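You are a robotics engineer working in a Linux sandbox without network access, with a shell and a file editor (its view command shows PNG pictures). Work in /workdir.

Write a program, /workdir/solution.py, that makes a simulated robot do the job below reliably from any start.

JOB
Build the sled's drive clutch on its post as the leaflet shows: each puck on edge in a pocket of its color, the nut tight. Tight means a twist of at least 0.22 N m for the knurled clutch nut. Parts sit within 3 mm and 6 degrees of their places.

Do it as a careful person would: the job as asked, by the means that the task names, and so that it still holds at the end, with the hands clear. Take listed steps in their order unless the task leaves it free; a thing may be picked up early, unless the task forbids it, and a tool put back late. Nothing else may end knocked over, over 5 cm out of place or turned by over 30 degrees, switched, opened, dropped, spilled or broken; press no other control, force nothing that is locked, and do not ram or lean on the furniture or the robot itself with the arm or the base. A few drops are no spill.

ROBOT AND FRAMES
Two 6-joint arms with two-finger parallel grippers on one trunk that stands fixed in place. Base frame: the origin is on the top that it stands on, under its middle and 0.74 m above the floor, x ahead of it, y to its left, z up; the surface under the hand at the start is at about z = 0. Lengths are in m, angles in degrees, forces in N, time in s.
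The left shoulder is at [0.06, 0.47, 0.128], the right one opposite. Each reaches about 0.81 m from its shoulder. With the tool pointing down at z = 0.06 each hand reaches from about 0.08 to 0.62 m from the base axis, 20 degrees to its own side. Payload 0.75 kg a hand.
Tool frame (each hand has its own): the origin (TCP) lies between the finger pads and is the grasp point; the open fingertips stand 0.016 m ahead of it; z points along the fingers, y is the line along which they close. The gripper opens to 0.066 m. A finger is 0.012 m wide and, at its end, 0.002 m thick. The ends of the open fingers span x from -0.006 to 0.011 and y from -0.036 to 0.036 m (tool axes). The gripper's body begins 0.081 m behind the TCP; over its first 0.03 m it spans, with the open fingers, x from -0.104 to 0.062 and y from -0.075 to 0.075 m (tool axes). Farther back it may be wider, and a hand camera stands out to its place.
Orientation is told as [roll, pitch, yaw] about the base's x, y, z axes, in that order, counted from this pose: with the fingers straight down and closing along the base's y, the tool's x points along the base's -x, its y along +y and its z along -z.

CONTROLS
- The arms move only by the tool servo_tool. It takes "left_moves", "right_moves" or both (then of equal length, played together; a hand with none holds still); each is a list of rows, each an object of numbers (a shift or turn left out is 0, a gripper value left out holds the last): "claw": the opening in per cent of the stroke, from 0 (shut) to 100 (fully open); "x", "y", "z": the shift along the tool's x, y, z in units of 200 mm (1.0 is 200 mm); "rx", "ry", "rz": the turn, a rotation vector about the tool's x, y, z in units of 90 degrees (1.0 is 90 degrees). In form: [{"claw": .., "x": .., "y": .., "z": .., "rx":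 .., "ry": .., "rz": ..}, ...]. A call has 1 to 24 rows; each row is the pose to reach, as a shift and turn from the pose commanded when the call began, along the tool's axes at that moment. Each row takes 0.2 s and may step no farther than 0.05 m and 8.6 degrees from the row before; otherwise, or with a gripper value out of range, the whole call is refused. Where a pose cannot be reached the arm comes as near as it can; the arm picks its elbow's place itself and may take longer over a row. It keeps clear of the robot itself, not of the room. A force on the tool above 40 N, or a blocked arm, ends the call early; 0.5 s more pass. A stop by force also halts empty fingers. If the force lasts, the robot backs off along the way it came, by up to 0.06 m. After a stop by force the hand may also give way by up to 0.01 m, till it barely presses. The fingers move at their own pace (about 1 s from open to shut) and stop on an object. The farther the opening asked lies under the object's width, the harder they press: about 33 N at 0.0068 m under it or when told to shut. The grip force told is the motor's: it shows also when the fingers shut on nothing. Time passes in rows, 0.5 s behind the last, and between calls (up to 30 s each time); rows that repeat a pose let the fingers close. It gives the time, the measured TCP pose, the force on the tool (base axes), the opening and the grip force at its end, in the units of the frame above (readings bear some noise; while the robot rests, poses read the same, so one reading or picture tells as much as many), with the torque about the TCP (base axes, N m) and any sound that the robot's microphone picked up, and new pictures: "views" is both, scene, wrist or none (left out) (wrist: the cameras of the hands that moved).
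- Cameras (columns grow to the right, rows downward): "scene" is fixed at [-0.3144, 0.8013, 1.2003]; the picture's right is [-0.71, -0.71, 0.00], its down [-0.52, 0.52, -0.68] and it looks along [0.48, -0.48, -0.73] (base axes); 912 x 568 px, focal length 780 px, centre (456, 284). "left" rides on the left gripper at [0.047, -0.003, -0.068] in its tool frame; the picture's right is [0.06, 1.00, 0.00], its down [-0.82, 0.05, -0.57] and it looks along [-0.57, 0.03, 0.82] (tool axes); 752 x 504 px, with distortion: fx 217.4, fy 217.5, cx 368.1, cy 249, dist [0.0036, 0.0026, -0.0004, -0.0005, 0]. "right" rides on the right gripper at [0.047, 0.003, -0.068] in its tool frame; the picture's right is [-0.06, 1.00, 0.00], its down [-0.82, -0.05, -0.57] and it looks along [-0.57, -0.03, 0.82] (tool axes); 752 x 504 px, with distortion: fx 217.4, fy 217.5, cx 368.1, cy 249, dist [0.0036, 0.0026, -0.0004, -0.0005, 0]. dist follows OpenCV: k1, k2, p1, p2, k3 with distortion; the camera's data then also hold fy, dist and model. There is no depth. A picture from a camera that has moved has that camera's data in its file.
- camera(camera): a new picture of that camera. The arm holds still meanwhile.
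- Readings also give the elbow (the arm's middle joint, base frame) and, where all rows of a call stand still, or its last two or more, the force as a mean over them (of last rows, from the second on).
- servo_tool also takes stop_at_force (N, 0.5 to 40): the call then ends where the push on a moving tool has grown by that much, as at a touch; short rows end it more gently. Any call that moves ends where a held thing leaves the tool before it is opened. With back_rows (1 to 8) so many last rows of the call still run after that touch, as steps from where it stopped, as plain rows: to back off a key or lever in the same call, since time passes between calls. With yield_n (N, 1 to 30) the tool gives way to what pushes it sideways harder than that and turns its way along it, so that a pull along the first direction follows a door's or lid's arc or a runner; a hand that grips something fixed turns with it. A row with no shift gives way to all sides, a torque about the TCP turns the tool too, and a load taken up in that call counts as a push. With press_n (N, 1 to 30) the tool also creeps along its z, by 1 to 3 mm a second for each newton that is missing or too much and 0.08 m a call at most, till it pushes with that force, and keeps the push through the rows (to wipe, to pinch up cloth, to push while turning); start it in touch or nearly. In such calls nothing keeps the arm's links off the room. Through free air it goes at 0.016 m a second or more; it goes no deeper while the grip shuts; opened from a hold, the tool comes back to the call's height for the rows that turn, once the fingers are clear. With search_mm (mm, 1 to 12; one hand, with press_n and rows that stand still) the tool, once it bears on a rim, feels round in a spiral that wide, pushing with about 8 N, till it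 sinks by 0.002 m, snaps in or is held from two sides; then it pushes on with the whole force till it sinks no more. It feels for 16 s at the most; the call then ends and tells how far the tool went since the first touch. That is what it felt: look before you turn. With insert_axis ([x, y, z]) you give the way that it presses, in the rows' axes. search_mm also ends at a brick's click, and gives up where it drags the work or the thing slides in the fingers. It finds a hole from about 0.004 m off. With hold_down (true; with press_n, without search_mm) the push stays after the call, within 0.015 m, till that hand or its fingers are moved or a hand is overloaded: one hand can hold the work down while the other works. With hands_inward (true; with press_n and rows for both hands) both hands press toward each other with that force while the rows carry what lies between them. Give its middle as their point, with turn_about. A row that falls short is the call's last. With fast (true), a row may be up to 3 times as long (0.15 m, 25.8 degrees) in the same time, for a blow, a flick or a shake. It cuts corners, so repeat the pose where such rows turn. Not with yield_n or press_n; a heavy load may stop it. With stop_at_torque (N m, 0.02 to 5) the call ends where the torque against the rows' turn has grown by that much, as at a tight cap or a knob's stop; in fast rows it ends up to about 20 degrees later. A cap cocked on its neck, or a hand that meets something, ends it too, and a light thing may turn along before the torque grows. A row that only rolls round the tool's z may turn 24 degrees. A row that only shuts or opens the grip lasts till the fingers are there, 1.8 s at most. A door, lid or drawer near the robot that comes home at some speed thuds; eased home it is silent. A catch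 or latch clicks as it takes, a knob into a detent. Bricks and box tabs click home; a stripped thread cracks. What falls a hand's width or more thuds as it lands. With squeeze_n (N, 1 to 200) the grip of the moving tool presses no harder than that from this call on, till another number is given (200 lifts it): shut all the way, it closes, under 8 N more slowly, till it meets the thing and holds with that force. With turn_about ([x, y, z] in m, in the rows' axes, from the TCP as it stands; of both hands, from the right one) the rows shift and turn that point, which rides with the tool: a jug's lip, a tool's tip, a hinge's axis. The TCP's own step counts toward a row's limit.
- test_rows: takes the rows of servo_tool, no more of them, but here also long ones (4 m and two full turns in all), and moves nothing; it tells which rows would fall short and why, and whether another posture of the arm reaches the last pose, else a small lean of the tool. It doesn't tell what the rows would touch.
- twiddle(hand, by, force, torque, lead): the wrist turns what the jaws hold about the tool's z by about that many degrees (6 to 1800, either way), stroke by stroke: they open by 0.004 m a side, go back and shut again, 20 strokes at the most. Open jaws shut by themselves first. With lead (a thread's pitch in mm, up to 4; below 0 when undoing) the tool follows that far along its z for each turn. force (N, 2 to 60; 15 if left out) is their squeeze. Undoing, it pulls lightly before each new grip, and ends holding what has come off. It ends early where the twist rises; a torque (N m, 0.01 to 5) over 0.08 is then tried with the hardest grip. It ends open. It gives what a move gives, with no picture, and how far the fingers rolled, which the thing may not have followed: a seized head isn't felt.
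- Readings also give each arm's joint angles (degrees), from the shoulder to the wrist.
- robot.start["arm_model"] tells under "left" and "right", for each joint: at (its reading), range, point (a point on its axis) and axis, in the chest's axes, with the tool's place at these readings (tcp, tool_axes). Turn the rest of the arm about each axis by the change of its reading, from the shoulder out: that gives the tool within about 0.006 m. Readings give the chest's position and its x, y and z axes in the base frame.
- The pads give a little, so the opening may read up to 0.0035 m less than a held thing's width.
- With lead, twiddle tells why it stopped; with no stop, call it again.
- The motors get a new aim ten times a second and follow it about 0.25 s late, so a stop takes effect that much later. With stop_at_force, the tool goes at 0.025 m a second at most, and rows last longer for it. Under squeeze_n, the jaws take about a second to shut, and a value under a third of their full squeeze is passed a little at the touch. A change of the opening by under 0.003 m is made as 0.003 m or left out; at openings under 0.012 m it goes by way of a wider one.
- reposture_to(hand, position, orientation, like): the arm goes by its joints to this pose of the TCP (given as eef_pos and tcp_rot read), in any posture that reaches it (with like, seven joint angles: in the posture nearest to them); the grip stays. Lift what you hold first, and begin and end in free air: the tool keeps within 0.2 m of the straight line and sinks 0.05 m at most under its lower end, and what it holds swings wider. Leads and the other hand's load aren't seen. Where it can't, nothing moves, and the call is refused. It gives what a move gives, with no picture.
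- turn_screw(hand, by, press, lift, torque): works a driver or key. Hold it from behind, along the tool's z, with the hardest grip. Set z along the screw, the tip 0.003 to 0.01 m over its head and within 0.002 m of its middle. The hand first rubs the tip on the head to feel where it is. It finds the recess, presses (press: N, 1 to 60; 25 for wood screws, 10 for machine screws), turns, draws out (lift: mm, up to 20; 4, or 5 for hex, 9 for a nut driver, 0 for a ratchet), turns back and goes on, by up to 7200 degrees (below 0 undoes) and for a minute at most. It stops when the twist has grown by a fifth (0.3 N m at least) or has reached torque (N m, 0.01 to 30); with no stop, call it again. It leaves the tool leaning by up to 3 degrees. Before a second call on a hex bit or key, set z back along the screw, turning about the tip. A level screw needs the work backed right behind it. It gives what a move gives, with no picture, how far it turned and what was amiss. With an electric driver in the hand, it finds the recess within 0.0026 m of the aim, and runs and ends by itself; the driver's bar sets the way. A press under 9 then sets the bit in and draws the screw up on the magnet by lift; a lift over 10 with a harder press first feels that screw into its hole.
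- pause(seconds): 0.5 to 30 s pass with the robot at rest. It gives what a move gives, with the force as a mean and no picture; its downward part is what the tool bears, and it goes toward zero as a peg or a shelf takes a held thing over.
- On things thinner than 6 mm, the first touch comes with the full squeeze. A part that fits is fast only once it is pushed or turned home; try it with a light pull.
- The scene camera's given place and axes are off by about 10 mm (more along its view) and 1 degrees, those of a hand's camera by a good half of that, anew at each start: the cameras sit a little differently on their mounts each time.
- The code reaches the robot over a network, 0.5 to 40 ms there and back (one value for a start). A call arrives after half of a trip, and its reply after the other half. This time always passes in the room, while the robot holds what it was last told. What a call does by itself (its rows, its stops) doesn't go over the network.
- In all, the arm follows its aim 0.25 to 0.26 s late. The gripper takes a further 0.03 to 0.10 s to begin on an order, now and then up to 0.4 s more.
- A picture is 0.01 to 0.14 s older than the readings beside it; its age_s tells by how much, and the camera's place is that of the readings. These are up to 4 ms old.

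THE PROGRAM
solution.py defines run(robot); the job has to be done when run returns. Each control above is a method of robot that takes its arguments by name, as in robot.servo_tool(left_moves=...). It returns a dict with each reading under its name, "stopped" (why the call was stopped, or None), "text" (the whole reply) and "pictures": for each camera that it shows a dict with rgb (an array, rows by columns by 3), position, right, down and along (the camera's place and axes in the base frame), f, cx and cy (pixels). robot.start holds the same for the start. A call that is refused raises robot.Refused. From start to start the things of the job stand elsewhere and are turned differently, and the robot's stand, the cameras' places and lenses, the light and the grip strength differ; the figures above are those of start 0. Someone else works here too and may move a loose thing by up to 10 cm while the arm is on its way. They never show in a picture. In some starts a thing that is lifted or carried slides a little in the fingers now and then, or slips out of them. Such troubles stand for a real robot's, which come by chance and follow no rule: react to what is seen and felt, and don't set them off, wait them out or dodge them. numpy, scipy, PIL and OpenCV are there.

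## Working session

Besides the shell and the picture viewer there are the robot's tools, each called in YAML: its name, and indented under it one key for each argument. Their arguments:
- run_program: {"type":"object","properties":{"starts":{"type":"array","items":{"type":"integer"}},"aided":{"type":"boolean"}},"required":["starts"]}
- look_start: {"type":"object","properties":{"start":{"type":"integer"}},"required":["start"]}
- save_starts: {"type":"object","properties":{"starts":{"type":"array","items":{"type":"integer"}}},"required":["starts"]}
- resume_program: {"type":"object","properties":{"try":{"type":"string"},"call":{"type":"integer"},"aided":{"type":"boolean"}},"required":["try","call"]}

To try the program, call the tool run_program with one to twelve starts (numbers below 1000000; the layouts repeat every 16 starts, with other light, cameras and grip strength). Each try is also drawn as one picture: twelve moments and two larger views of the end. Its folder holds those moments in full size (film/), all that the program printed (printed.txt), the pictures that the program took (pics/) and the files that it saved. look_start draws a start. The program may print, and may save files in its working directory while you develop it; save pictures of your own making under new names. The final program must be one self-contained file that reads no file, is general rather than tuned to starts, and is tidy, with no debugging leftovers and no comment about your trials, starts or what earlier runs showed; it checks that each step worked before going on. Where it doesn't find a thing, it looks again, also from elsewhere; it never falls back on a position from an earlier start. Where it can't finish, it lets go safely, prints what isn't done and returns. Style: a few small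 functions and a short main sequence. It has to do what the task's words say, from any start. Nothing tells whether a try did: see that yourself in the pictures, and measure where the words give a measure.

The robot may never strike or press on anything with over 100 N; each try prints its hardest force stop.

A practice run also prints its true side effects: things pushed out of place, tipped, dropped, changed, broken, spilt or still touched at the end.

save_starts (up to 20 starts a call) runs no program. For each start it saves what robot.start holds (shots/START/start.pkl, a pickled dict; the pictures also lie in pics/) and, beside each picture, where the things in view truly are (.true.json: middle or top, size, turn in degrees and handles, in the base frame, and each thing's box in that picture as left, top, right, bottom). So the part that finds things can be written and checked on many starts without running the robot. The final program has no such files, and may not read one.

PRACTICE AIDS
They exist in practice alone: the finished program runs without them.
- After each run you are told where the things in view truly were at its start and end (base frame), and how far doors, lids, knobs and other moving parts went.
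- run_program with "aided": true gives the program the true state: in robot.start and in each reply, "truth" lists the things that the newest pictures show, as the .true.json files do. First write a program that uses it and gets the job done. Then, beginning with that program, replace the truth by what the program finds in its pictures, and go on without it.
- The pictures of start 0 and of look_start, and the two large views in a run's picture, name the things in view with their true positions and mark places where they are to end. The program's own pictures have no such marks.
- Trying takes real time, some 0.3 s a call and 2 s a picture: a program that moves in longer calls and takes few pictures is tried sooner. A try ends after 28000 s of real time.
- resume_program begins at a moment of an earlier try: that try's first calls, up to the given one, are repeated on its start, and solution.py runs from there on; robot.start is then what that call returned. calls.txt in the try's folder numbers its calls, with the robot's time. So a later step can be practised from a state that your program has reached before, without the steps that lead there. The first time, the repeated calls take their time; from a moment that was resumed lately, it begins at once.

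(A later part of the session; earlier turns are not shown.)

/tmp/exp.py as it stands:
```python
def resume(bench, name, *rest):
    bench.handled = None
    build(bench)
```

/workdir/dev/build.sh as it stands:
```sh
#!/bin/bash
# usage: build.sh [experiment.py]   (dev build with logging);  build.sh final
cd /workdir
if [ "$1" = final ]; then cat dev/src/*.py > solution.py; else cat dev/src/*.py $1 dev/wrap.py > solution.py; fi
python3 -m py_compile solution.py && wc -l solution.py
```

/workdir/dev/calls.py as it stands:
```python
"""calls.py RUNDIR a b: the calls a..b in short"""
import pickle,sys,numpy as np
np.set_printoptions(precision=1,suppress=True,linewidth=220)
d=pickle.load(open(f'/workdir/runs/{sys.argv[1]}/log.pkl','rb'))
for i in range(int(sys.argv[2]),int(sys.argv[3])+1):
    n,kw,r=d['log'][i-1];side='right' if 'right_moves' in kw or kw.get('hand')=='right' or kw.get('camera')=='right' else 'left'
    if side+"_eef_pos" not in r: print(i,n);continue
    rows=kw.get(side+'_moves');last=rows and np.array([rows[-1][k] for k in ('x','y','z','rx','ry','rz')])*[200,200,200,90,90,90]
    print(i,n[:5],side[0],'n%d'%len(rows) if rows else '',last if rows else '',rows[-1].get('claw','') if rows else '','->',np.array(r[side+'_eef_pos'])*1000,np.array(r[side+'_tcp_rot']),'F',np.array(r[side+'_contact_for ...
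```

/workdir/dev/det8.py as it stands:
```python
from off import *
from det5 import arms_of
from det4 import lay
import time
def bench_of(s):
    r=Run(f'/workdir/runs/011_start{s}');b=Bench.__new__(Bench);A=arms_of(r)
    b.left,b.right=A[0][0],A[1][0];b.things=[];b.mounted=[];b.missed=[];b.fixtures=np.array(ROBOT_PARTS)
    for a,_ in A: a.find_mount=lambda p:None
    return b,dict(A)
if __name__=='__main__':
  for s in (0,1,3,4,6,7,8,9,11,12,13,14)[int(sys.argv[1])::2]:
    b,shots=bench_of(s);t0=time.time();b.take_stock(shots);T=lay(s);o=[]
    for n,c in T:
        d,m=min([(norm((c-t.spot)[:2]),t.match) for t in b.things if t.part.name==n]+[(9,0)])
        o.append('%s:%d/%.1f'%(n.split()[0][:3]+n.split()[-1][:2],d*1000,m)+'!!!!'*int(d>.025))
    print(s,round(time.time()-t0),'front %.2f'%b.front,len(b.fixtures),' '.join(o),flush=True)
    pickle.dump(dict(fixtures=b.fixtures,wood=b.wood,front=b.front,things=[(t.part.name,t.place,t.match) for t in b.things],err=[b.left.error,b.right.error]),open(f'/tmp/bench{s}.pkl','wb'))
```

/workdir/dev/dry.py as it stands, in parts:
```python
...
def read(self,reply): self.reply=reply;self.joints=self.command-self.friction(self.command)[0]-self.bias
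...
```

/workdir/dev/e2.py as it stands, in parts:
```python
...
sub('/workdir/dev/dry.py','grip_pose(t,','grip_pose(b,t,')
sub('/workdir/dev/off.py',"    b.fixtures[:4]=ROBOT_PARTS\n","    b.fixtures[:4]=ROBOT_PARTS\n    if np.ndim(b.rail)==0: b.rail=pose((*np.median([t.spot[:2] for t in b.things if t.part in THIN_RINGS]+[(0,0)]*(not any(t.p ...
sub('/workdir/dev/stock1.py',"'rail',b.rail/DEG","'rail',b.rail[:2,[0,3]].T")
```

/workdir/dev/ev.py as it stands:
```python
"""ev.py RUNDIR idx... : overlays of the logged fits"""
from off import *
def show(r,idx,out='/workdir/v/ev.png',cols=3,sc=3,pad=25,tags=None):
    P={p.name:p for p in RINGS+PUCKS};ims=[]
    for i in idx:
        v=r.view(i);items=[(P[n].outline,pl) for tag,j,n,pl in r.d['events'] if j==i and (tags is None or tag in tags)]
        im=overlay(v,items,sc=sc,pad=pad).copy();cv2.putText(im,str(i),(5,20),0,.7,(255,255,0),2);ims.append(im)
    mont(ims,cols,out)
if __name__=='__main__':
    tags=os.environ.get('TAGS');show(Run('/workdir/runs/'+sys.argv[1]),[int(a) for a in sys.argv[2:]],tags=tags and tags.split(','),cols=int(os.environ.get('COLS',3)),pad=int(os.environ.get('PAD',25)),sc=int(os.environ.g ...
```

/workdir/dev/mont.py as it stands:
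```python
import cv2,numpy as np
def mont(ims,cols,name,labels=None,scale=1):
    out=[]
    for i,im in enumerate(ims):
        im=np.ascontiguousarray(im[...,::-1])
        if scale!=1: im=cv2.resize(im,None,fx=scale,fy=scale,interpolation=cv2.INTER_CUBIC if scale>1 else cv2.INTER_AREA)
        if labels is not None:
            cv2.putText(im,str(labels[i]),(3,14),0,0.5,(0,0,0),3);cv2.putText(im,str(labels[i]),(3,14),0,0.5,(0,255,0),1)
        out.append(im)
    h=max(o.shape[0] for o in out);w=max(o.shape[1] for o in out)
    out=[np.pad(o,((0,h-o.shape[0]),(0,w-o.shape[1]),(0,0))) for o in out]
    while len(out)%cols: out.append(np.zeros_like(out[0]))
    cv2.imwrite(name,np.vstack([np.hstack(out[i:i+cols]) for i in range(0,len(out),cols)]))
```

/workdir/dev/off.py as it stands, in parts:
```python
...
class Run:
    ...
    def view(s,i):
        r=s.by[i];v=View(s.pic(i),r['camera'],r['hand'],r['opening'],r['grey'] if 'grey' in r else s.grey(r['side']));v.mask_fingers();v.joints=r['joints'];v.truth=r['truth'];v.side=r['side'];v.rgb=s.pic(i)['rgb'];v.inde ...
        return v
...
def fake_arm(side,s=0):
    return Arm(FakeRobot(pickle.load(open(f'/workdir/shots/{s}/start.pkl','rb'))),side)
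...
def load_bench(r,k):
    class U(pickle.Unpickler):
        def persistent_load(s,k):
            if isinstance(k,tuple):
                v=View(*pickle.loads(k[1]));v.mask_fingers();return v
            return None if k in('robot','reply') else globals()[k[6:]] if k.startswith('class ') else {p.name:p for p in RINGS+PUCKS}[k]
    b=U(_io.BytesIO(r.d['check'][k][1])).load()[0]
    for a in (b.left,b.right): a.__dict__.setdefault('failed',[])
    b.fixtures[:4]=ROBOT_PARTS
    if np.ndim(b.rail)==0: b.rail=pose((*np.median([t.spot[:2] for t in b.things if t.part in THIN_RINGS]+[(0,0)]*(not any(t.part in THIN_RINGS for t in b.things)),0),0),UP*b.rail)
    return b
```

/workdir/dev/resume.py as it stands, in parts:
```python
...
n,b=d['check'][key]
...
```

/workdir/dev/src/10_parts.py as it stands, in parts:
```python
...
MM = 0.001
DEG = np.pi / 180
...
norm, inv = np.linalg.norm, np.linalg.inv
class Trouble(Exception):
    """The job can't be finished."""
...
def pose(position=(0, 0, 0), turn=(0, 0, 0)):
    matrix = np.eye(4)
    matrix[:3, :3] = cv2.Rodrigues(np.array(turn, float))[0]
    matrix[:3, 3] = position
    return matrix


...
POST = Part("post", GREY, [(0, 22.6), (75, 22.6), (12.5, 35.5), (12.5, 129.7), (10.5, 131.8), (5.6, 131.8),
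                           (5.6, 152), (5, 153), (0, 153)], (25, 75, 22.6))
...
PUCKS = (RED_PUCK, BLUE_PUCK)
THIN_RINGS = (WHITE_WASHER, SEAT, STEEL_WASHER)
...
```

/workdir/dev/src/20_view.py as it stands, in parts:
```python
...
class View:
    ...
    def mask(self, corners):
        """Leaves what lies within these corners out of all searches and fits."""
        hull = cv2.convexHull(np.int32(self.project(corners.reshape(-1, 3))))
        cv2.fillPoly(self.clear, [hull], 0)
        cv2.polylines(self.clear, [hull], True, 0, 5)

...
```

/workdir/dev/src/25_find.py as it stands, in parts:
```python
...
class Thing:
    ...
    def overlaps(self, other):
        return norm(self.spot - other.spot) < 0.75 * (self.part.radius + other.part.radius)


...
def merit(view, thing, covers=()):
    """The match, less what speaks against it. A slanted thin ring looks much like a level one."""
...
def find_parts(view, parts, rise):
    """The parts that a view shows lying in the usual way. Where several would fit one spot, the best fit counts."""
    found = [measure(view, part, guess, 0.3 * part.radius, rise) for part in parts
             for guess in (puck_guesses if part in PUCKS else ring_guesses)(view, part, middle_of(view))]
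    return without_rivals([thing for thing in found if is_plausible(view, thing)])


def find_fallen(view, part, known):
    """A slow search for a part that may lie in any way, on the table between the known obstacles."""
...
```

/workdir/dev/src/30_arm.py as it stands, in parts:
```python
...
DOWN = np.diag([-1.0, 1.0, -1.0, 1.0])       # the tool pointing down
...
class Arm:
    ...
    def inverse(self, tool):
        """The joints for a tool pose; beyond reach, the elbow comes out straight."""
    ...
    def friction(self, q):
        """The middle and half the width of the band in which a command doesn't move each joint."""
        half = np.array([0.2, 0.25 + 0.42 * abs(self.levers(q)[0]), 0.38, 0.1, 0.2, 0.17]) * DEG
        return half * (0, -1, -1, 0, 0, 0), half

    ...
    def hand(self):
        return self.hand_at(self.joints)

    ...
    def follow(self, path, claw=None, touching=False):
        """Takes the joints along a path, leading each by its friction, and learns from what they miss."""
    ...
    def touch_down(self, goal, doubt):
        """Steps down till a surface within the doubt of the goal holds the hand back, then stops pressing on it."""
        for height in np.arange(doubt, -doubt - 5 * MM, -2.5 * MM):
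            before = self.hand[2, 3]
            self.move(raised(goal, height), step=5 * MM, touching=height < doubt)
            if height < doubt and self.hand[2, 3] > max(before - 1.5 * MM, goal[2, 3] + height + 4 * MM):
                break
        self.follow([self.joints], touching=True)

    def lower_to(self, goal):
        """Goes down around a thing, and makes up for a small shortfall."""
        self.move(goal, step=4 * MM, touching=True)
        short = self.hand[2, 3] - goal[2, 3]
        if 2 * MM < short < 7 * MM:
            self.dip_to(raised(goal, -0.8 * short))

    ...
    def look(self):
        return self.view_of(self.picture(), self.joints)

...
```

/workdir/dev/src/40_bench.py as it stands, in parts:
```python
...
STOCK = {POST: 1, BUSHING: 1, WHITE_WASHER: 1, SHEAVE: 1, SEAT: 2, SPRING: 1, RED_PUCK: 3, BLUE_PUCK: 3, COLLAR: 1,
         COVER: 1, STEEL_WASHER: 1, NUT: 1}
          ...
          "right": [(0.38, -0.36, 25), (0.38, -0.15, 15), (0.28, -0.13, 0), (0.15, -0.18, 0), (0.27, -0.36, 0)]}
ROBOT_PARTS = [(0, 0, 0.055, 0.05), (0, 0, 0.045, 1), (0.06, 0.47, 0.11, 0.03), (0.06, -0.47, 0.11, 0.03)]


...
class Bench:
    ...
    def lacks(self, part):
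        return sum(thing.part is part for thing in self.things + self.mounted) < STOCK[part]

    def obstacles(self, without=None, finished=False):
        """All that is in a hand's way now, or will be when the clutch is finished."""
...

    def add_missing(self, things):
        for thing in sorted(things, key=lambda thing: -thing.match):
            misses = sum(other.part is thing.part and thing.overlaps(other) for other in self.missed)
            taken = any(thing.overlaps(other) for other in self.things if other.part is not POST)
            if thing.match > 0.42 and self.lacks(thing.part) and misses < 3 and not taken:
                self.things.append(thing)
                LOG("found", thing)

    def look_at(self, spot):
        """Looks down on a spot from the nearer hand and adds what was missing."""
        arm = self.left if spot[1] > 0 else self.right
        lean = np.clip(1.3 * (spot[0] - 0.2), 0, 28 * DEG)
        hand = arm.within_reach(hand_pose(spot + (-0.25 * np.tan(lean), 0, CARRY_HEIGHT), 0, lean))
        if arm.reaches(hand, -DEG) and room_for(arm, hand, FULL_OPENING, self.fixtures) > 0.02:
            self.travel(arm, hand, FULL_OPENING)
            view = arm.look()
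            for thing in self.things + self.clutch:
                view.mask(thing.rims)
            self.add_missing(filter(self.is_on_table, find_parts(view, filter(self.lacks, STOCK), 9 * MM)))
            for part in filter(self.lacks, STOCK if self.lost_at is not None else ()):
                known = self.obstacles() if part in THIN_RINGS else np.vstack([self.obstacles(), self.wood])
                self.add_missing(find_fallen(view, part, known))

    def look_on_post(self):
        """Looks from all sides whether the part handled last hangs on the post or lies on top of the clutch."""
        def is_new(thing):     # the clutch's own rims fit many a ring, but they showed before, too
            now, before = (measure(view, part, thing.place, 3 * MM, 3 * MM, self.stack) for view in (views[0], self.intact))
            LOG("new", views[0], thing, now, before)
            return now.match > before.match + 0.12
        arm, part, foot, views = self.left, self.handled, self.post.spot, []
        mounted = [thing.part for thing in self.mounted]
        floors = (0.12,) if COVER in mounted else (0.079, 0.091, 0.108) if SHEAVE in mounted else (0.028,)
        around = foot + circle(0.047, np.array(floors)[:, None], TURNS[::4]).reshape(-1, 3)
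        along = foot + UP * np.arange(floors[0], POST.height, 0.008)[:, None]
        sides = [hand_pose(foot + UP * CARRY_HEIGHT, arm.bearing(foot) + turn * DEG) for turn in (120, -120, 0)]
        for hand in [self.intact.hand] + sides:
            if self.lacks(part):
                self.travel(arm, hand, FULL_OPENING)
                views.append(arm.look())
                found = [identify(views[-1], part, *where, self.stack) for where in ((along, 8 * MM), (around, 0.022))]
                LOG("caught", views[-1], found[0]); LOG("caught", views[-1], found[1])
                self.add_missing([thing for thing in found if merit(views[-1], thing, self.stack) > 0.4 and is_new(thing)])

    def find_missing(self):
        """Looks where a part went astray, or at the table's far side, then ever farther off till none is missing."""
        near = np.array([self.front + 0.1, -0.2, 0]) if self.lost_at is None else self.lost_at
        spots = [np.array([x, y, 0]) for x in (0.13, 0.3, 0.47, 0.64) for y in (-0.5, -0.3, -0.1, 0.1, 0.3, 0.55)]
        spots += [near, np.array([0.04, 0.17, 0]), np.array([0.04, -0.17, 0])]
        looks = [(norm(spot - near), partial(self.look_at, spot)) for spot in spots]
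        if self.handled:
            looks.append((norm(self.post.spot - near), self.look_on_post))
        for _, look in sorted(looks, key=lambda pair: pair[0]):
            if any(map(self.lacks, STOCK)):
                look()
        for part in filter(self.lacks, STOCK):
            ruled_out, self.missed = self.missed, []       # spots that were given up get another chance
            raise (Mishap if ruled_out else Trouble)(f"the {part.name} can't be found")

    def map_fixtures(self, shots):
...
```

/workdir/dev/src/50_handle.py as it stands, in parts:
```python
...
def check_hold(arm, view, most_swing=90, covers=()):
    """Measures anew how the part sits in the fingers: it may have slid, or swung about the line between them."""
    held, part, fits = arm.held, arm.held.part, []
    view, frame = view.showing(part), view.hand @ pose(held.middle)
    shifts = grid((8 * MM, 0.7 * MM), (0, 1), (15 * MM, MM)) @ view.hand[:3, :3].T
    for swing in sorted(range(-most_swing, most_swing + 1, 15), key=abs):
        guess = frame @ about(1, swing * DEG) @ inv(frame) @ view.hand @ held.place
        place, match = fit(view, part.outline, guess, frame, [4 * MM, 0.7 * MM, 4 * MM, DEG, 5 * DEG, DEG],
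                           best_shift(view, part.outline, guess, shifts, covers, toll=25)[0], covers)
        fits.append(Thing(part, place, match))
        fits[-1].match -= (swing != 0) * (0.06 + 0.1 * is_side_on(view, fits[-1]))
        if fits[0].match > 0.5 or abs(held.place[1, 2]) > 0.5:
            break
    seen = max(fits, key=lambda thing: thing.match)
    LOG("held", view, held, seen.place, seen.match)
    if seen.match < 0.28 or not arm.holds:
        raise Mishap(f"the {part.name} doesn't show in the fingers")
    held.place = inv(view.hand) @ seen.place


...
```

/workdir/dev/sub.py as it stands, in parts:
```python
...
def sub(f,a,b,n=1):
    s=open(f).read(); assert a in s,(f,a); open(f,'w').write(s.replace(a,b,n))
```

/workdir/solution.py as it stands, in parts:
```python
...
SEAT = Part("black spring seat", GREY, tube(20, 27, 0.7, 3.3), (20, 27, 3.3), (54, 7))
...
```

```bash
cd /workdir/dev && python calls.py ../runs/044_start3002 94 103; python calls.py ../runs/044_start3002 112 122; PAD=45 SC=4 COLS=4 python ev.py ../runs/044_start3000 78 79 81 84; grep -h "held #" ../runs/044_start3000/dev.txt | sed -n 8,30p | cut -c1-100
```

```text
94 servo l n13 [ -8.7   0.1 110.3   0.1  -0.6   0.3] 96.96969696969697 -> [179.5 -61.6  59.4] [  0.7   1.9 -76.9] F [ 0.5 -3.2  0.3] o66.0  
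95 camera
96 servo l n8 [-4.8 -0.2 34.6 -0.  -0.2  0.1]  -> [181.3 -65.1  23.7] [  0.7   2.1 -76.9] F [ 0.1  1.8 -0.3] o66.0  
97 servo l n4 [-0.3 -0.   3.1 -0.  -0.1  0. ]  -> [182.2 -66.1  20.8] [  0.8   1.5 -76.9] F [ 0.  -1.  -0.9] o66.0  
98 servo l n4 [ 0.1 -0.1  2.3  0.   0.1  0. ]  -> [180.  -65.4  18.1] [  0.6   1.8 -77.2] F [ 0.6 -0.8 -1. ] o66.0  
99 servo l n4 [-0.1 -0.   2.5  0.  -0.   0. ]  -> [181.5 -66.6  20. ] [  0.7   1.5 -76.8] F [-2.2  8.4 -0.8] o66.0  
100 servo l n5 [-0.1 -0.   2.5  0.  -0.   0. ]  -> [181.6 -67.1  16.7] [  0.7   1.2 -77.1] F [-0.9  3.7 -1.6] o66.0  
101 servo l n5 [-0.1 -0.   2.5  0.  -0.   0. ]  -> [181.6 -67.7  17.2] [  0.7   1.3 -77.1] F [-2.3  9.8 -0.8] o66.0  
102 servo l n4 [-2.  -0.2 -5.8  0.  -0.4  0.1]  -> [181.6 -69.4  20. ] [  0.5   1.1 -77.1] F [-0.3  3.7  0.1] o66.0  
103 servo l n6 [ 0. -0. -0. -0. -0. -0.] 0.0 -> [180.4 -69.8  20.7] [  0.6   0.9 -77.1] F [0.  0.5 0.3] o0.0  
112 camera
113 servo r n24 [ -78.8 -347.9  -81.8    1.6   -0.     0.1] 100.0 -> [ 254.5 -425.6  294.7] [-0.6 -0.2 -1.1] F [-2.6 -0.3 -3.4] o65.7  
114 servo l n24 [  66.1 -443.2   75.4   -0.5   -0.2   45.6] 96.96969696969697 -> [188.5 -15.4 218.9] [  1.5   1.5 -44.6] F [-3.  11.2 -4.5] o66.0  
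115 servo l n21 [-34.6 -40.8 152.    0.4  -0.9   2. ] 96.96969696969697 -> [182.6 -63.8  54.9] [  1.4   1.4 -46.8] F [ 0.8 -7.1  0.5] o66.0  
116 camera
117 servo l n7 [-2.8  0.3 32.6 -0.  -0.1  0.1]  -> [187.4 -64.2  21.6] [  1.6   1.2 -46.7] F [ 1.6 -7.3  0.3] o66.0  
118 servo l n4 [ 0.1 -0.6  1.8 -0.1  0.1  0.1]  -> [186.2 -64.3  21.8] [  1.7   1.2 -47. ] F [-1.   4.1 -1.9] o66.0  
119 servo l n4 [ 0.2 -0.   0.5  0.1 -0.1 -0. ]  -> [185.5 -64.5  20. ] [  1.5   1.2 -46.9] F [-1.4  5.  -0.3] o66.0  
120 servo l n4 [-0.  -0.   2.2  0.  -0.  -0. ]  -> [186.  -65.4  23.4] [  1.5   1.1 -46.8] F [-1.6  8.4  0.2] o66.0  
121 servo l n4 [-1.  -0.1 -4.8 -0.  -0.  -0.1]  -> [186.  -66.5  28.8] [  1.5   1.1 -46.8] F [-0.6  3.7 -0.5] o66.0  
122 servo l n6 [ 0.  0.  0. -0. -0.  0.] 0.0 -> [186.3 -66.2  27.3] [  1.5   1.1 -46.8] F [-0.8  7.4 -0.8] o0.0  
  held #30 shift [0. 0. 0.] turn [-0.   0.1  0. ] m0.59 open 37.2
  held #31 shift [-0.  0.  0.] turn [ 0.  0. -0.] m0.62 open 37.2
  held #36 shift [-0.5 -0.1  1.1] turn [ 0.5 -1.1  0. ] m0.57 open 52.5
  held #37 shift [ 0.2 -0.1 -0.7] turn [ 0.4 -0.1  0. ] m0.56 open 52.5
  held #38 shift [-0.1  0.1 -0.6] turn [0.7 2.8 0. ] m0.57 open 52.5
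  held #41 shift [-0.3  0.2  0.1] turn [ 0.1 -0.1 -0. ] m0.48 open 49.5
  held #42 shift [ 0.  -0.1 -0.5] turn [ 0.3 -0.2 -0.1] m0.48 open 49.5
  held #43 shift [-0.1  0.1 -0.5] turn [-0.1 -0.4  0. ] m0.55 open 49.5
  held #47 shift [-0.9  0.1  0.3] turn [-0.  -1.2  0. ] m0.60 open 52.2
  held #48 shift [-0.1 -0.   0.9] turn [ 0.  -4.2  0. ] m0.50 open 52.2
  held #49 shift [-0.6 -0.4 -0.5] turn [-0.8  4.2  0. ] m0.45 open 52.2
  held #52 shift [-1.3 -0.1  1. ] turn [-0.3 -0.   0.6] m0.55 open 15.0
  held #56 shift [-0.3  0.  -0.1] turn [-0.3 -0.7  0.7] m0.49 open 15.0
  held #60 shift [-0.9  0.1 -0.1] turn [ 0.5 -0.  -0.1] m0.52 open 15.0
  held #65 shift [ 0.2  0.3 -0. ] turn [ 0.3 -0.6 -0.7] m0.40 open 15.0
  held #71 shift [-1.2  0.1  0.9] turn [ 0.2 -0.  -0. ] m0.55 open 15.0
  held #78 shift [ 0.9  0.1 -0.4] turn [ 0.  -0.1  0.2] m0.22 open 15.0
  held #79 shift [-0.9  0.   2.4] turn [-0.3 -0.3  0.4] m0.35 open 15.0
  held #81 shift [-1.   0.6  4.3] turn [ 0.  -0.2  0.4] m0.26 open 15.0
  held #82 shift [-0.4  0.2  1.9] turn [-0.6  0.   0.1] m0.34 open 15.0
  held #84 shift [-1.8  0.6  5.8] turn [ 1.3 -0.2 -0.4] m0.33 open 15.0
  held #88 shift [ 1.   0.  -0.8] turn [0.2 0.6 0. ] m0.59 open 32.7
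  held #89 shift [-0.2 -0.   0.3] turn [ 0.1 -0.1 -0. ] m0.62 open 32.7
```

View /workdir/v/ev.png

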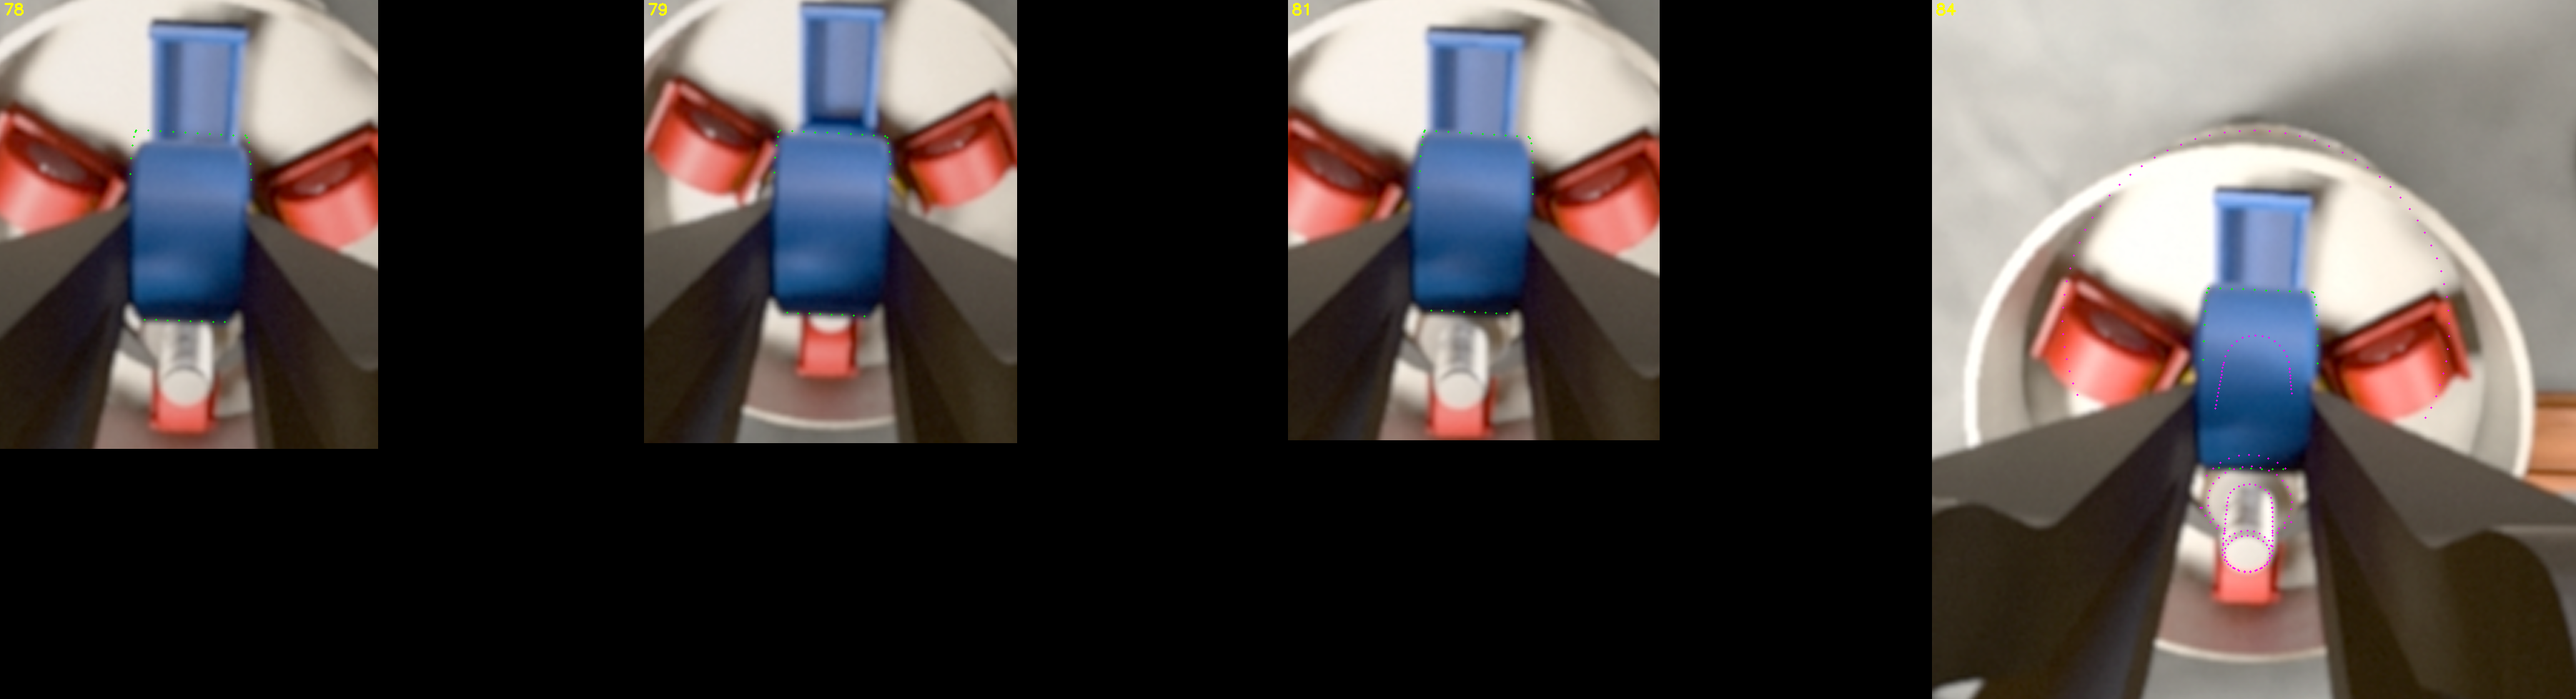

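```bash
cd /workdir/dev && cat calls.py; cat > jt.py <<'EOF'
from off import *
r=Run('/workdir/runs/'+sys.argv[1]);a,z=int(sys.argv[2]),int(sys.argv[3]);side=sys.argv[4]
arm=fake_arm(side);cmd=None
for n,(name,kw,rep) in enumerate(r.log,1):
    if name=='reposture_to' and kw['hand']==side:
        T=pose(kw['position']);T[:3,:3]=Rotation.from_euler('xyz',kw['orientation'],degrees=True).as_matrix();cmd=T@DOWN
    if name=='servo_tool' and side+'_moves' in kw:
        rows=[cmd@pose(np.array([w[k] for k in 'xyz'])*.2,np.array([w[k] for k in('rx','ry','rz')])*np.pi/2) for w in kw[side+'_moves']];cmd=rows[-1]
        if a<=n<=z:
            arm.read(rep);q=arm.joints;m,h=arm.friction(q);Q=[arm.inverse(T) for T in rows]
            print(n,'q',q[[0,1,2,4]]/DEG,'lead-q',(Q[max(-2,-len(Q))]-q)[[0,1,2,4]]/DEG,'last-q',(Q[-1]-q)[[0,1,2,4]]/DEG,'mid %.2f'%(m[1]/DEG),'z %.1f'%(rep[side+'_eef_pos'][2]*1000))
EOF
python jt.py 044_start3002 93 103 left; python jt.py 044_start3002 114 122 left;  python jt.py 043_start124 105 112 left
```

```text
"""calls.py RUNDIR a b: the calls a..b in short"""
import pickle,sys,numpy as np
np.set_printoptions(precision=1,suppress=True,linewidth=220)
d=pickle.load(open(f'/workdir/runs/{sys.argv[1]}/log.pkl','rb'))
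for i in range(int(sys.argv[2]),int(sys.argv[3])+1):
    n,kw,r=d['log'][i-1];side='right' if 'right_moves' in kw or kw.get('hand')=='right' or kw.get('camera')=='right' else 'left'
    if side+"_eef_pos" not in r: print(i,n);continue
    rows=kw.get(side+'_moves');last=rows and np.array([rows[-1][k] for k in ('x','y','z','rx','ry','rz')])*[200,200,200,90,90,90]
    print(i,n[:5],side[0],'n%d'%len(rows) if rows else '',last if rows else '',rows[-1].get('claw','') if rows else '','->',np.array(r[side+'_eef_pos'])*1000,np.array(r[side+'_tcp_rot']),'F',np.array(r[side+'_contact_force']),'o%.1f'%(r[side+'_opening']*1000),np.array(r[side+'_joint angles']).round() if len(sys.argv)>4 else '','STOP' if r['stopped'] else '')
93 q [-77.66  59.92  11.26 111.04] lead-q [-0.02 -2.89  1.76 -0.44] last-q [-0.02 -1.62  1.76 -1.7 ] mid -1.19 z 178.6
94 q [-77.58  56.17  41.37  84.37] lead-q [-0.1   0.19 -0.76  0.07] last-q [ 0.1  -1.   -1.14  0.27] mid -1.19 z 59.4
96 q [-77.47  59.09  42.81  80.21] lead-q [ 0.22 -0.27 -0.1  -0.51] last-q [ 0.02 -1.47 -0.48 -0.31] mid -1.20 z 23.7
97 q [-77.44  59.01  43.52  78.98] lead-q [-0.01 -2.49 -0.39  0.06] last-q [-0.01 -1.29 -0.77  0.26] mid -1.20 z 20.8
98 q [-77.58  59.14  43.81  78.86] lead-q [-0.08 -0.08 -0.49  0.1 ] last-q [ 0.12 -1.28 -0.87  0.1 ] mid -1.20 z 18.1
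99 q [-77.49  59.15  43.41  78.95] lead-q [ 0.23  0.06  0.11 -0.54] last-q [ 0.03 -1.14 -0.27 -0.34] mid -1.20 z 20.0
100 q [-77.49  59.2   43.95  78.05] lead-q [ 0.03  0.16 -0.24  0.01] last-q [ 0.03 -1.04 -0.62  0.21] mid -1.20 z 16.7
101 q [-77.51  59.42  43.45  78.44] lead-q [ 0.05  0.1   0.46 -0.73] last-q [ 0.05 -1.1   0.08 -0.53] mid -1.20 z 17.2
102 q [-77.47  59.51  42.73  78.87] lead-q [ 0.   -1.35 -0.01 -0.4 ] last-q [ 0.   -1.35 -0.01 -0.4 ] mid -1.20 z 20.0
103 q [-77.64  59.31  42.95  78.64] lead-q [ 0.17 -1.16 -0.24 -0.17] last-q [ 0.17 -1.16 -0.24 -0.17] mid -1.20 z 20.7
114 q [-75.38  45.83  29.23 106.99] lead-q [ 0.35 -3.55  4.46 -1.94] last-q [-0.14 -0.5  -0.36 -0.16] mid -1.11 z 218.9
115 q [-77.25  57.15  40.41  84.36] lead-q [-0.17 -0.42  0.08 -0.16] last-q [ 0.03 -1.62 -0.3   0.04] mid -1.20 z 54.9
117 q [-76.87  59.1   43.2   79.54] lead-q [ 0.05 -0.51  0.13 -0.1 ] last-q [-0.15 -1.71 -0.25  0.1 ] mid -1.20 z 21.6
118 q [-77.03  59.08  43.19  79.61] lead-q [-0.26 -1.47 -0.31 -0.05] last-q [-0.06 -1.47 -0.31 -0.05] mid -1.20 z 21.8
119 q [-77.04  59.11  43.5   79.19] lead-q [-0.04 -2.83  0.12 -0.15] last-q [-0.04 -1.63 -0.26  0.05] mid -1.20 z 20.0
120 q [-77.03  59.09  42.86  79.76] lead-q [-0.06 -1.51  0.98 -1.07] last-q [-0.06 -1.51  0.6  -0.87] mid -1.20 z 23.4
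121 q [-77.05  59.09  41.81  80.8 ] lead-q [ 0.01 -1.52  0.74 -1.02] last-q [ 0.01 -1.52  0.74 -1.02] mid -1.20 z 28.8
122 q [-77.02  59.11  42.07  80.53] lead-q [-0.03 -1.54  0.48 -0.74] last-q [-0.03 -1.54  0.48 -0.74] mid -1.20 z 27.3
105 q [-76.54  45.42  30.6  104.37] lead-q [ 0.38 -3.03  3.46 -1.16] last-q [-0.12  0.04 -1.42  0.66] mid -1.11 z 215.5
106 q [-82.62  68.76  19.27  92.76] lead-q [-0.13 -3.12 -0.22  0.09] last-q [ 0.07 -1.86 -0.6   0.29] mid -1.26 z 49.4
108 q [-82.37  68.5   26.38  85.72] lead-q [ 0.07 -2.99 -0.59  0.41] last-q [-0.13 -1.73 -0.97  0.61] mid -1.25 z 14.9
109 q [-82.58  68.41  27.22  85.06] lead-q [-0.14 -1.58 -2.1   1.25] last-q [ 0.06 -1.58 -1.72  1.05] mid -1.25 z 11.4
110 q [-82.28  68.45  25.31  86.44] lead-q [-0.01 -0.28 -0.51 -0.11] last-q [-0.21 -1.54 -0.13 -0.31] mid -1.26 z 21.0
111 q [-82.27  68.51  23.52  87.86] lead-q [-0.04 -1.71  0.44 -0.68] last-q [-0.04 -1.71  0.44 -0.68] mid -1.26 z 29.7
112 q [-82.29  68.55  23.71  87.75] lead-q [-0.02 -1.74  0.26 -0.56] last-q [-0.02 -1.74  0.26 -0.56] mid -1.26 z 28.4
```

```bash
cd /workdir/dev && python - <<'EOF'
from off import *
r=Run('/workdir/runs/044_start3002')
for n in (119,120,121):
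    name,kw,rep=r.log[n-1]
    print(n,[[round(w[k]*s,2) for k,s in zip(('x','y','z','rx','ry','rz'),(200,200,200,90,90,90))] for w in kw['left_moves']]);print([l for l in rep['text'].split('\n') if not l.startswith(('right','chest'))])
EOF
cat > jt2.py <<'EOF'
from off import *
# elbow offset (command - reading) by posture over whole runs
for d in sys.argv[1:]:
  r=Run('/workdir/runs/'+d);side='left';arm=fake_arm(side);cmd=None;R=[]
  for n,(name,kw,rep) in enumerate(r.log,1):
    if name=='reposture_to' and kw['hand']==side:
        T=pose(kw['position']);T[:3,:3]=Rotation.from_euler('xyz',kw['orientation'],degrees=True).as_matrix();cmd=T@DOWN
    if name=='servo_tool' and side+'_moves' in kw:
        w=kw[side+'_moves'][-1];cmd=cmd@pose(np.array([w[k] for k in 'xyz'])*.2,np.array([w[k] for k in('rx','ry','rz')])*np.pi/2)
        if len(kw[side+'_moves'])<24 and not rep['stopped']:
            arm.read(rep);R.append(np.r_[n,arm.joints/DEG,(arm.inverse(cmd)-arm.joints)/DEG])
  R=np.array(R)
  print(d)
  for lo,hi in ((10,30),(30,50),(50,70),(70,90),(90,130)):
    S=R[(R[:,3]>lo)&(R[:,3]<hi)]
    if len(S)>3: print('  elbow',lo,hi,len(S),'e',np.percentile(S[:,9],(2,25,50,75,98)),'w',np.percentile(S[:,11],(2,25,50,75,98)),'corr %.2f'%np.corrcoef(S[:,9],S[:,11])[0,1])
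EOF
python jt2.py 044_start3002 043_start124 044_start3005
```

```text
119 [[-0.37, -0.61, -9.17, 0.7, -0.91, -0.23], [-0.37, -0.61, -9.17, 0.7, -0.91, -0.23], [-0.37, -0.61, -9.17, 0.7, -0.91, -0.23], [0.22, -0.02, 0.46, 0.1, -0.08, -0.03]]
['time: 303.3', 'left_eef_pos: [0.1855, -0.0645, 0.02]', 'left_tcp_rot: [1.5, 1.2, -46.9]', 'left_contact_force: [-1.4, 5.0, -0.3]', 'left_wrist_torque: [-0.13, -0.03, 0.01]', 'left_opening: 0.066', 'left_grasp_force: 0.1', 'left_joint angles: [77.0, 47.9, 0.0, 54.8, -0.7, 79.2, 30.3]', 'left_elbow: [0.1192, 0.214, 0.2849]', "left joints allow a turn about the tool's z of: [200.0, -140.0]"]
120 [[0.85, 0.46, 4.16, -0.09, 0.14, -0.18], [0.85, 0.46, 4.16, -0.09, 0.14, -0.18], [0.85, 0.46, 4.16, -0.09, 0.14, -0.18], [-0.04, -0.02, 2.21, 0.0, -0.02, -0.01]]
['time: 304.6', 'left_eef_pos: [0.186, -0.0654, 0.0234]', 'left_tcp_rot: [1.5, 1.1, -46.8]', 'left_contact_force: [-1.6, 8.4, 0.2]', 'left_wrist_torque: [-0.14, -0.02, -0.01]', 'left_opening: 0.066', 'left_grasp_force: 0.0', 'left_joint angles: [77.0, 47.9, 0.0, 54.0, -0.7, 79.8, 30.3]', 'left_elbow: [0.1192, 0.214, 0.2849]', "left joints allow a turn about the tool's z of: [200.0, -140.0]"]
121 [[-1.01, -0.07, -4.78, -0.0, -0.02, -0.07], [-1.01, -0.07, -4.78, -0.0, -0.02, -0.07], [-1.01, -0.07, -4.78, -0.0, -0.02, -0.07], [-1.01, -0.07, -4.78, -0.0, -0.02, -0.07]]
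['time: 305.9', 'left_eef_pos: [0.186, -0.0665, 0.0288]', 'left_tcp_rot: [1.5, 1.1, -46.8]', 'left_contact_force: [-0.6, 3.7, -0.5]', 'left_mean force: [-1.72, 7.49, -0.53]', 'left_wrist_torque: [0.0, -0.03, -0.04]', 'left_opening: 0.066', 'left_grasp_force: 0.1', 'left_joint angles: [77.0, 47.9, 0.0, 52.9, -0.7, 80.9, 30.3]', 'left_elbow: [0.1192, 0.214, 0.2849]', "left joints allow a turn about the tool's z of: [200.0, -140.0]"]
044_start3002
  elbow 10 30 8 e [-2.37 -1.08 -0.2   0.27  0.28] w [-0.3  -0.18 -0.08  0.28  1.1 ] corr -0.96
  elbow 30 50 24 e [-1.02 -0.61 -0.3  -0.11  0.67] w [-0.95 -0.32 -0.    0.1   0.27] corr -0.92
  elbow 50 70 17 e [-0.96 -0.49 -0.37 -0.15  0.09] w [-0.21 -0.04  0.04  0.24  0.32] corr -0.82
  elbow 70 90 326 e [-0.85 -0.56 -0.45 -0.33  0.06] w [-0.41 -0.07  0.07  0.2   0.43] corr -0.51
  elbow 90 130 73 e [-0.85 -0.39 -0.29 -0.2   0.11] w [-0.45 -0.14 -0.02  0.04  0.47] corr -0.74
043_start124
  elbow 10 30 27 e [-1.69 -0.97 -0.48 -0.23  0.51] w [-0.66 -0.07  0.04  0.42  0.89] corr -0.95
  elbow 30 50 108 e [-1.   -0.58 -0.44 -0.23  0.18] w [-0.34 -0.07  0.07  0.2   0.55] corr -0.86
  elbow 50 70 265 e [-0.66 -0.42 -0.31 -0.18  0.1 ] w [-0.86 -0.24 -0.07  0.08  0.43] corr -0.04
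  elbow 70 90 35 e [-0.59 -0.33 -0.23 -0.07  0.14] w [-0.28 -0.1   0.02  0.11  0.28] corr -0.60
  elbow 90 130 27 e [-0.72 -0.56 -0.43 -0.23 -0.1 ] w [-0.38 -0.12 -0.02  0.12  0.34] corr -0.48
044_start3005
  elbow 10 30 37 e [-1.66 -0.68 -0.42 -0.11  0.95] w [-0.82 -0.28 -0.08  0.15  0.51] corr -0.95
  elbow 30 50 249 e [-0.99 -0.62 -0.53 -0.42 -0.09] w [-0.37  0.01  0.1   0.19  0.4 ] corr -0.73
  elbow 50 70 88 e [-0.86 -0.53 -0.39 -0.32  0.01] w [-0.4  -0.12 -0.    0.09  0.34] corr -0.82
  elbow 70 90 65 e [-0.84 -0.6  -0.46 -0.37 -0.12] w [-0.41 -0.19 -0.06  0.06  0.27] corr -0.64
  elbow 90 130 30 e [-0.61 -0.38 -0.26 -0.15  0.24] w [-0.66 -0.31 -0.13  0.01  0.16] corr -0.71
```

```bash
cd /workdir/dev && cat > e3.py <<'EOF'
from sub import *
sub(A,'''            if height < doubt and self.hand[2, 3] > max(before - 1.5 * MM, goal[2, 3] + height + 4 * MM):
                break
        self.follow([self.joints], touching=True)
''','''            if max(before - 1.5 * MM, goal[2, 3] + height + 4 * MM) < self.hand[2, 3] < goal[2, 3] + doubt:
                break
        self.lower_to(self.hand)
''')
sub(A,'''"""Goes down around a thing, and makes up for a small shortfall."""''','''"""Goes to a goal at or near a surface, and makes up for it if the hand stays a little too high."""''')
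sub(H,'''    if seen.match < 0.28 or not arm.holds:
''','''    if seen.match < (0.15 if part in PUCKS else 0.28) or not arm.holds:     # a puck fades into its pocket's colour
''')
sub(N,'''ROBOT_PARTS = [(0, 0, 0.055, 0.05), (0, 0, 0.045, 1), (0.06, 0.47, 0.11, 0.03), (0.06, -0.47, 0.11, 0.03)]
''','''KEEP_OUT = [(0, 0, 0.055, 0.05), (0, 0, 0.045, 1), (0.06, 0.47, 0.11, 0.03), (0.06, -0.47, 0.11, 0.03),    # the robot
            (0.3, -5.59, 5, 0.24)]        # all to the right of what is surveyed, where the idler's axle stands
''')
sub(N,'ROBOT_PARTS','KEEP_OUT',9)
sub(N,'''    def add_missing(self, things):
        for thing in sorted(things, key=lambda thing: -thing.match):
            misses = sum(other.part is thing.part and thing.overlaps(other) for other in self.missed)
            taken = any(thing.overlaps(other) for other in self.things if other.part is not POST)
            if thing.match > 0.42 and self.lacks(thing.part) and misses < 3 and not taken:
''','''    def add_missing(self, things, thorough):
        """Takes the best of these sightings, but not a known part for another, nor what has failed too often."""
        for thing in sorted(things, key=lambda thing: -thing.match):
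            misses = sum(other.part is thing.part and thing.overlaps(other) for other in self.missed)
            taken = any(thing.overlaps(other) if other.part is thing.part else norm(thing.spot - other.spot) < 0.015
                        for other in self.things if other.part is not POST)
            if thing.match > 0.42 and self.lacks(thing.part) and misses < (6 if thorough else 3) and not taken:
''')
sub(N,'''    def look_at(self, spot):
        """Looks down on a spot from the nearer hand and adds what was missing."""
''','''    def look_at(self, spot, thorough):
        """Looks down on a spot from the nearer hand and adds what was missing; if thorough, also on other parts."""
''')
sub(N,'''            for thing in self.things + self.clutch:
                view.mask(thing.rims)
            self.add_missing(filter(self.is_on_table, find_parts(view, filter(self.lacks, STOCK), 9 * MM)))
            for part in filter(self.lacks, STOCK if self.lost_at is not None else ()):
                known = self.obstacles() if part in THIN_RINGS else np.vstack([self.obstacles(), self.wood])
                self.add_missing(find_fallen(view, part, known))

    def look_on_post(self):
''','''            for thing in self.clutch + ([self.post] if thorough and self.mounted else self.things * (not thorough)):
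                view.mask(thing.rims)
            self.add_missing(filter(self.is_on_table, find_parts(view, filter(self.lacks, STOCK), 9 * MM)), thorough)
            for part in filter(self.lacks, STOCK if self.lost_at is not None else ()):
                known = self.obstacles() if part in THIN_RINGS else np.vstack([self.obstacles(), self.wood])
                self.add_missing(find_fallen(view, part, self.fixtures if thorough else known), thorough)

    def look_on_post(self, thorough):
''')
sub(N,'''                self.add_missing([thing for thing in found if merit(views[-1], thing, self.stack) > 0.4 and is_new(thing)])
''','''                found = [thing for thing in found if merit(views[-1], thing, self.stack) > 0.4 and is_new(thing)]
                self.add_missing(found, thorough)
''')
sub(N,'''        for _, look in sorted(looks, key=lambda pair: pair[0]):
            if any(map(self.lacks, STOCK)):
                look()
        for part in filter(self.lacks, STOCK):
            ruled_out, self.missed = self.missed, []       # spots that were given up get another chance
            raise (Mishap if ruled_out else Trouble)(f"the {part.name} can't be found")
''','''        for thorough, (_, look) in product((False, True), sorted(looks, key=lambda pair: pair[0])):
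            if any(map(self.lacks, STOCK)):
                look(thorough)
        for part in filter(self.lacks, STOCK):
            raise Trouble(f"the {part.name} can't be found")
''')
sub(N,'''            for thing in self.clutch + ([self.post] if thorough and self.mounted else self.things * (not thorough)):
''','''            for thing in self.clutch + [thing for thing in self.things if thing.part is POST or not thorough]:
''')
sub('/workdir/dev/off.py',"b.fixtures[:4]=ROBOT_PARTS","b.fixtures=np.vstack([KEEP_OUT,b.fixtures[4:]])")
EOF
python e3.py; sed -i 's/ROBOT_PARTS/KEEP_OUT/g' stock1.py det8.py pl1.py resume.py; cat resume.py; grep -n "self.post\b" src/40_bench.py | head -20
```

```text
"""resume.py RUNDIR CHECKPOINT [exp.py]: builds solution.py to go on from a checkpoint; prints the call number"""
import sys,pickle,zlib,base64,glob,py_compile
d=pickle.load(open(f'/workdir/runs/{sys.argv[1]}/log.pkl','rb'));key=int(sys.argv[2]) if sys.argv[2].isdigit() else sys.argv[2]
n,b=d['check'][key]
src=''.join(open(f).read() for f in sorted(glob.glob('/workdir/dev/src/*.py')))
src+='\nSTATE=%r\nBASE=%d\n'%(base64.b64encode(zlib.compress(b)).decode(),n)
src+=open(sys.argv[3]).read() if len(sys.argv)>3 else 'def resume(bench, name, *rest):\n    for a in (bench.left,bench.right): a.__dict__.setdefault("failed",[])\n    bench.fixtures[:4]=KEEP_OUT\n    build(bench)\n'
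open('/workdir/solution.py','w').write(src+open('/workdir/dev/wrap.py').read());py_compile.compile('/workdir/solution.py',doraise=True)
print('call',n,list(d['check']))
69:        return [Thing(thing.part, self.post.place @ thing.place) for thing in self.mounted]
74:        return [(thing.part, thing.place) for thing in [self.post] + self.clutch]
81:        axis = self.post.spot[:2]
201:        arm, part, foot, views = self.left, self.handled, self.post.spot, []
223:            looks.append((norm(self.post.spot - near), self.look_on_post))
```

```bash
cd /workdir/dev && sed -i 's/    bench.fixtures\[:4\]=KEEP_OUT\\n//' resume.py && python - <<'EOF'
import glob,re,os
for f in sorted(glob.glob('/workdir/runs/0[2-4]*/dev.txt')):
    L=open(f).read().split('\n')
    for k,l in enumerate(L):
        if 'MISHAP' in l and 'left the tool' in l:
            prev=[x for x in L[:k] if 'seen #' in x][-1:];nxt=[x for x in L[k:] if 'found #' in x or '=====' in x][:1]
            p=re.search(r'seen #\d+ ([a-z ]+) .*TRUE (\[.*?\])',prev[0]) if prev else None
            print(f.split('/')[-2][:14],p and (p[1][-12:],p[2]),'->',(nxt[0].split('TRUE')[-1].strip() if nxt else None))
EOF
```

```text
022_start15 ('hrust washer', '[515  45]') -> checkpoint ===== 2 call 133 t 312
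029_start8 ('lutch spring', '[240 247]') -> checkpoint ===== tipped call 135 t 353
032_start102 ('clutch cover', '[465 565]') -> [463 564] z0 tilt0
032_start97 ('epped collar', '[ 159 -233]') -> [ 157 -232] z0 tilt0
035_start107 ('onze bushing', '[314  55]') -> [334  58] z0 tilt0
035_start107 ('onze bushing', '[334  58]') -> [268  43] z-6 tilt90
043_start113 ('clutch nut', '[105 -49]') -> [104 -48] z0 tilt0
043_start124 ('clutch nut', '[147 -36]') -> None
043_start2048 ('epped collar', '[ 477 -285]') -> [ 477 -284] z0 tilt0
043_start2055 (' spring seat', '[116   6]') -> [430  89] z-3 tilt16
044_start3001 ('epped collar', '[ 505 -194]') -> [116 -27] z0 tilt0
044_start3001 ('steel washer', '[ 415 -275]') -> [116 -40] z0 tilt0
044_start3006 ('onze bushing', '[201 181]') -> [157 164] z-5 tilt90
044_start3008 ('hrust washer', '[198 122]') -> checkpoint ===== 2 call 129 t 302
044_start3008 ('iding sheave', '[239 357]') -> [236 360] z0 tilt0
044_start3008 (' spring seat', '[120  11]') -> [219 -73] z-3 tilt158
044_start3009 ('epped collar', '[122  14]') -> [121  13] z0 tilt0
044_start3010 ('iding sheave', '[327 397]') -> [301 400] z0 tilt0
044_start3011 (' spring seat', '[127   8]') -> [196   1] z0 tilt180
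044_start3011 (' spring seat', '[196   1]') -> [195  -1] z0 tilt180
```

```bash
cd /workdir/dev && cat > ff2.py <<'EOF'
from off import *
r=Run('/workdir/runs/044_start3008');b=load_bench(r,5)
b.things.remove([t for t in b.things if t.part is SEAT][0]);b.lost_at=np.array([.3,.1,0]);b.handled=SEAT
b.travel=lambda *a:None
for i,th in ((80,False),(80,True),(73,True),(65,False)):
    for a in (b.left,b.right): a.look=lambda:r.view(i)
    b.look_at(np.array([.13,-.5,0]),th);print(i,th,[(t.middle*1000) for t in b.things if t.part is SEAT],flush=True)
EOF
(python ff2.py & python dry.py 044_start3005 044_start3004; wait); ./build.sh; cp ../solution.py sol_045.py
```

```text
80 False []
80 True []
044_start3005 {'step': 0.038, 'turn': 6.529, 'over': 0.0, 'rows': 3469.0, 'n': 211.0}
73 True []
65 False [array([208.92, -76.36,  15.57])]
044_start3004 {'step': 0.039, 'turn': 6.561, 'over': 0.0, 'rows': 3288.0, 'n': 203.0}
1718 solution.py
```

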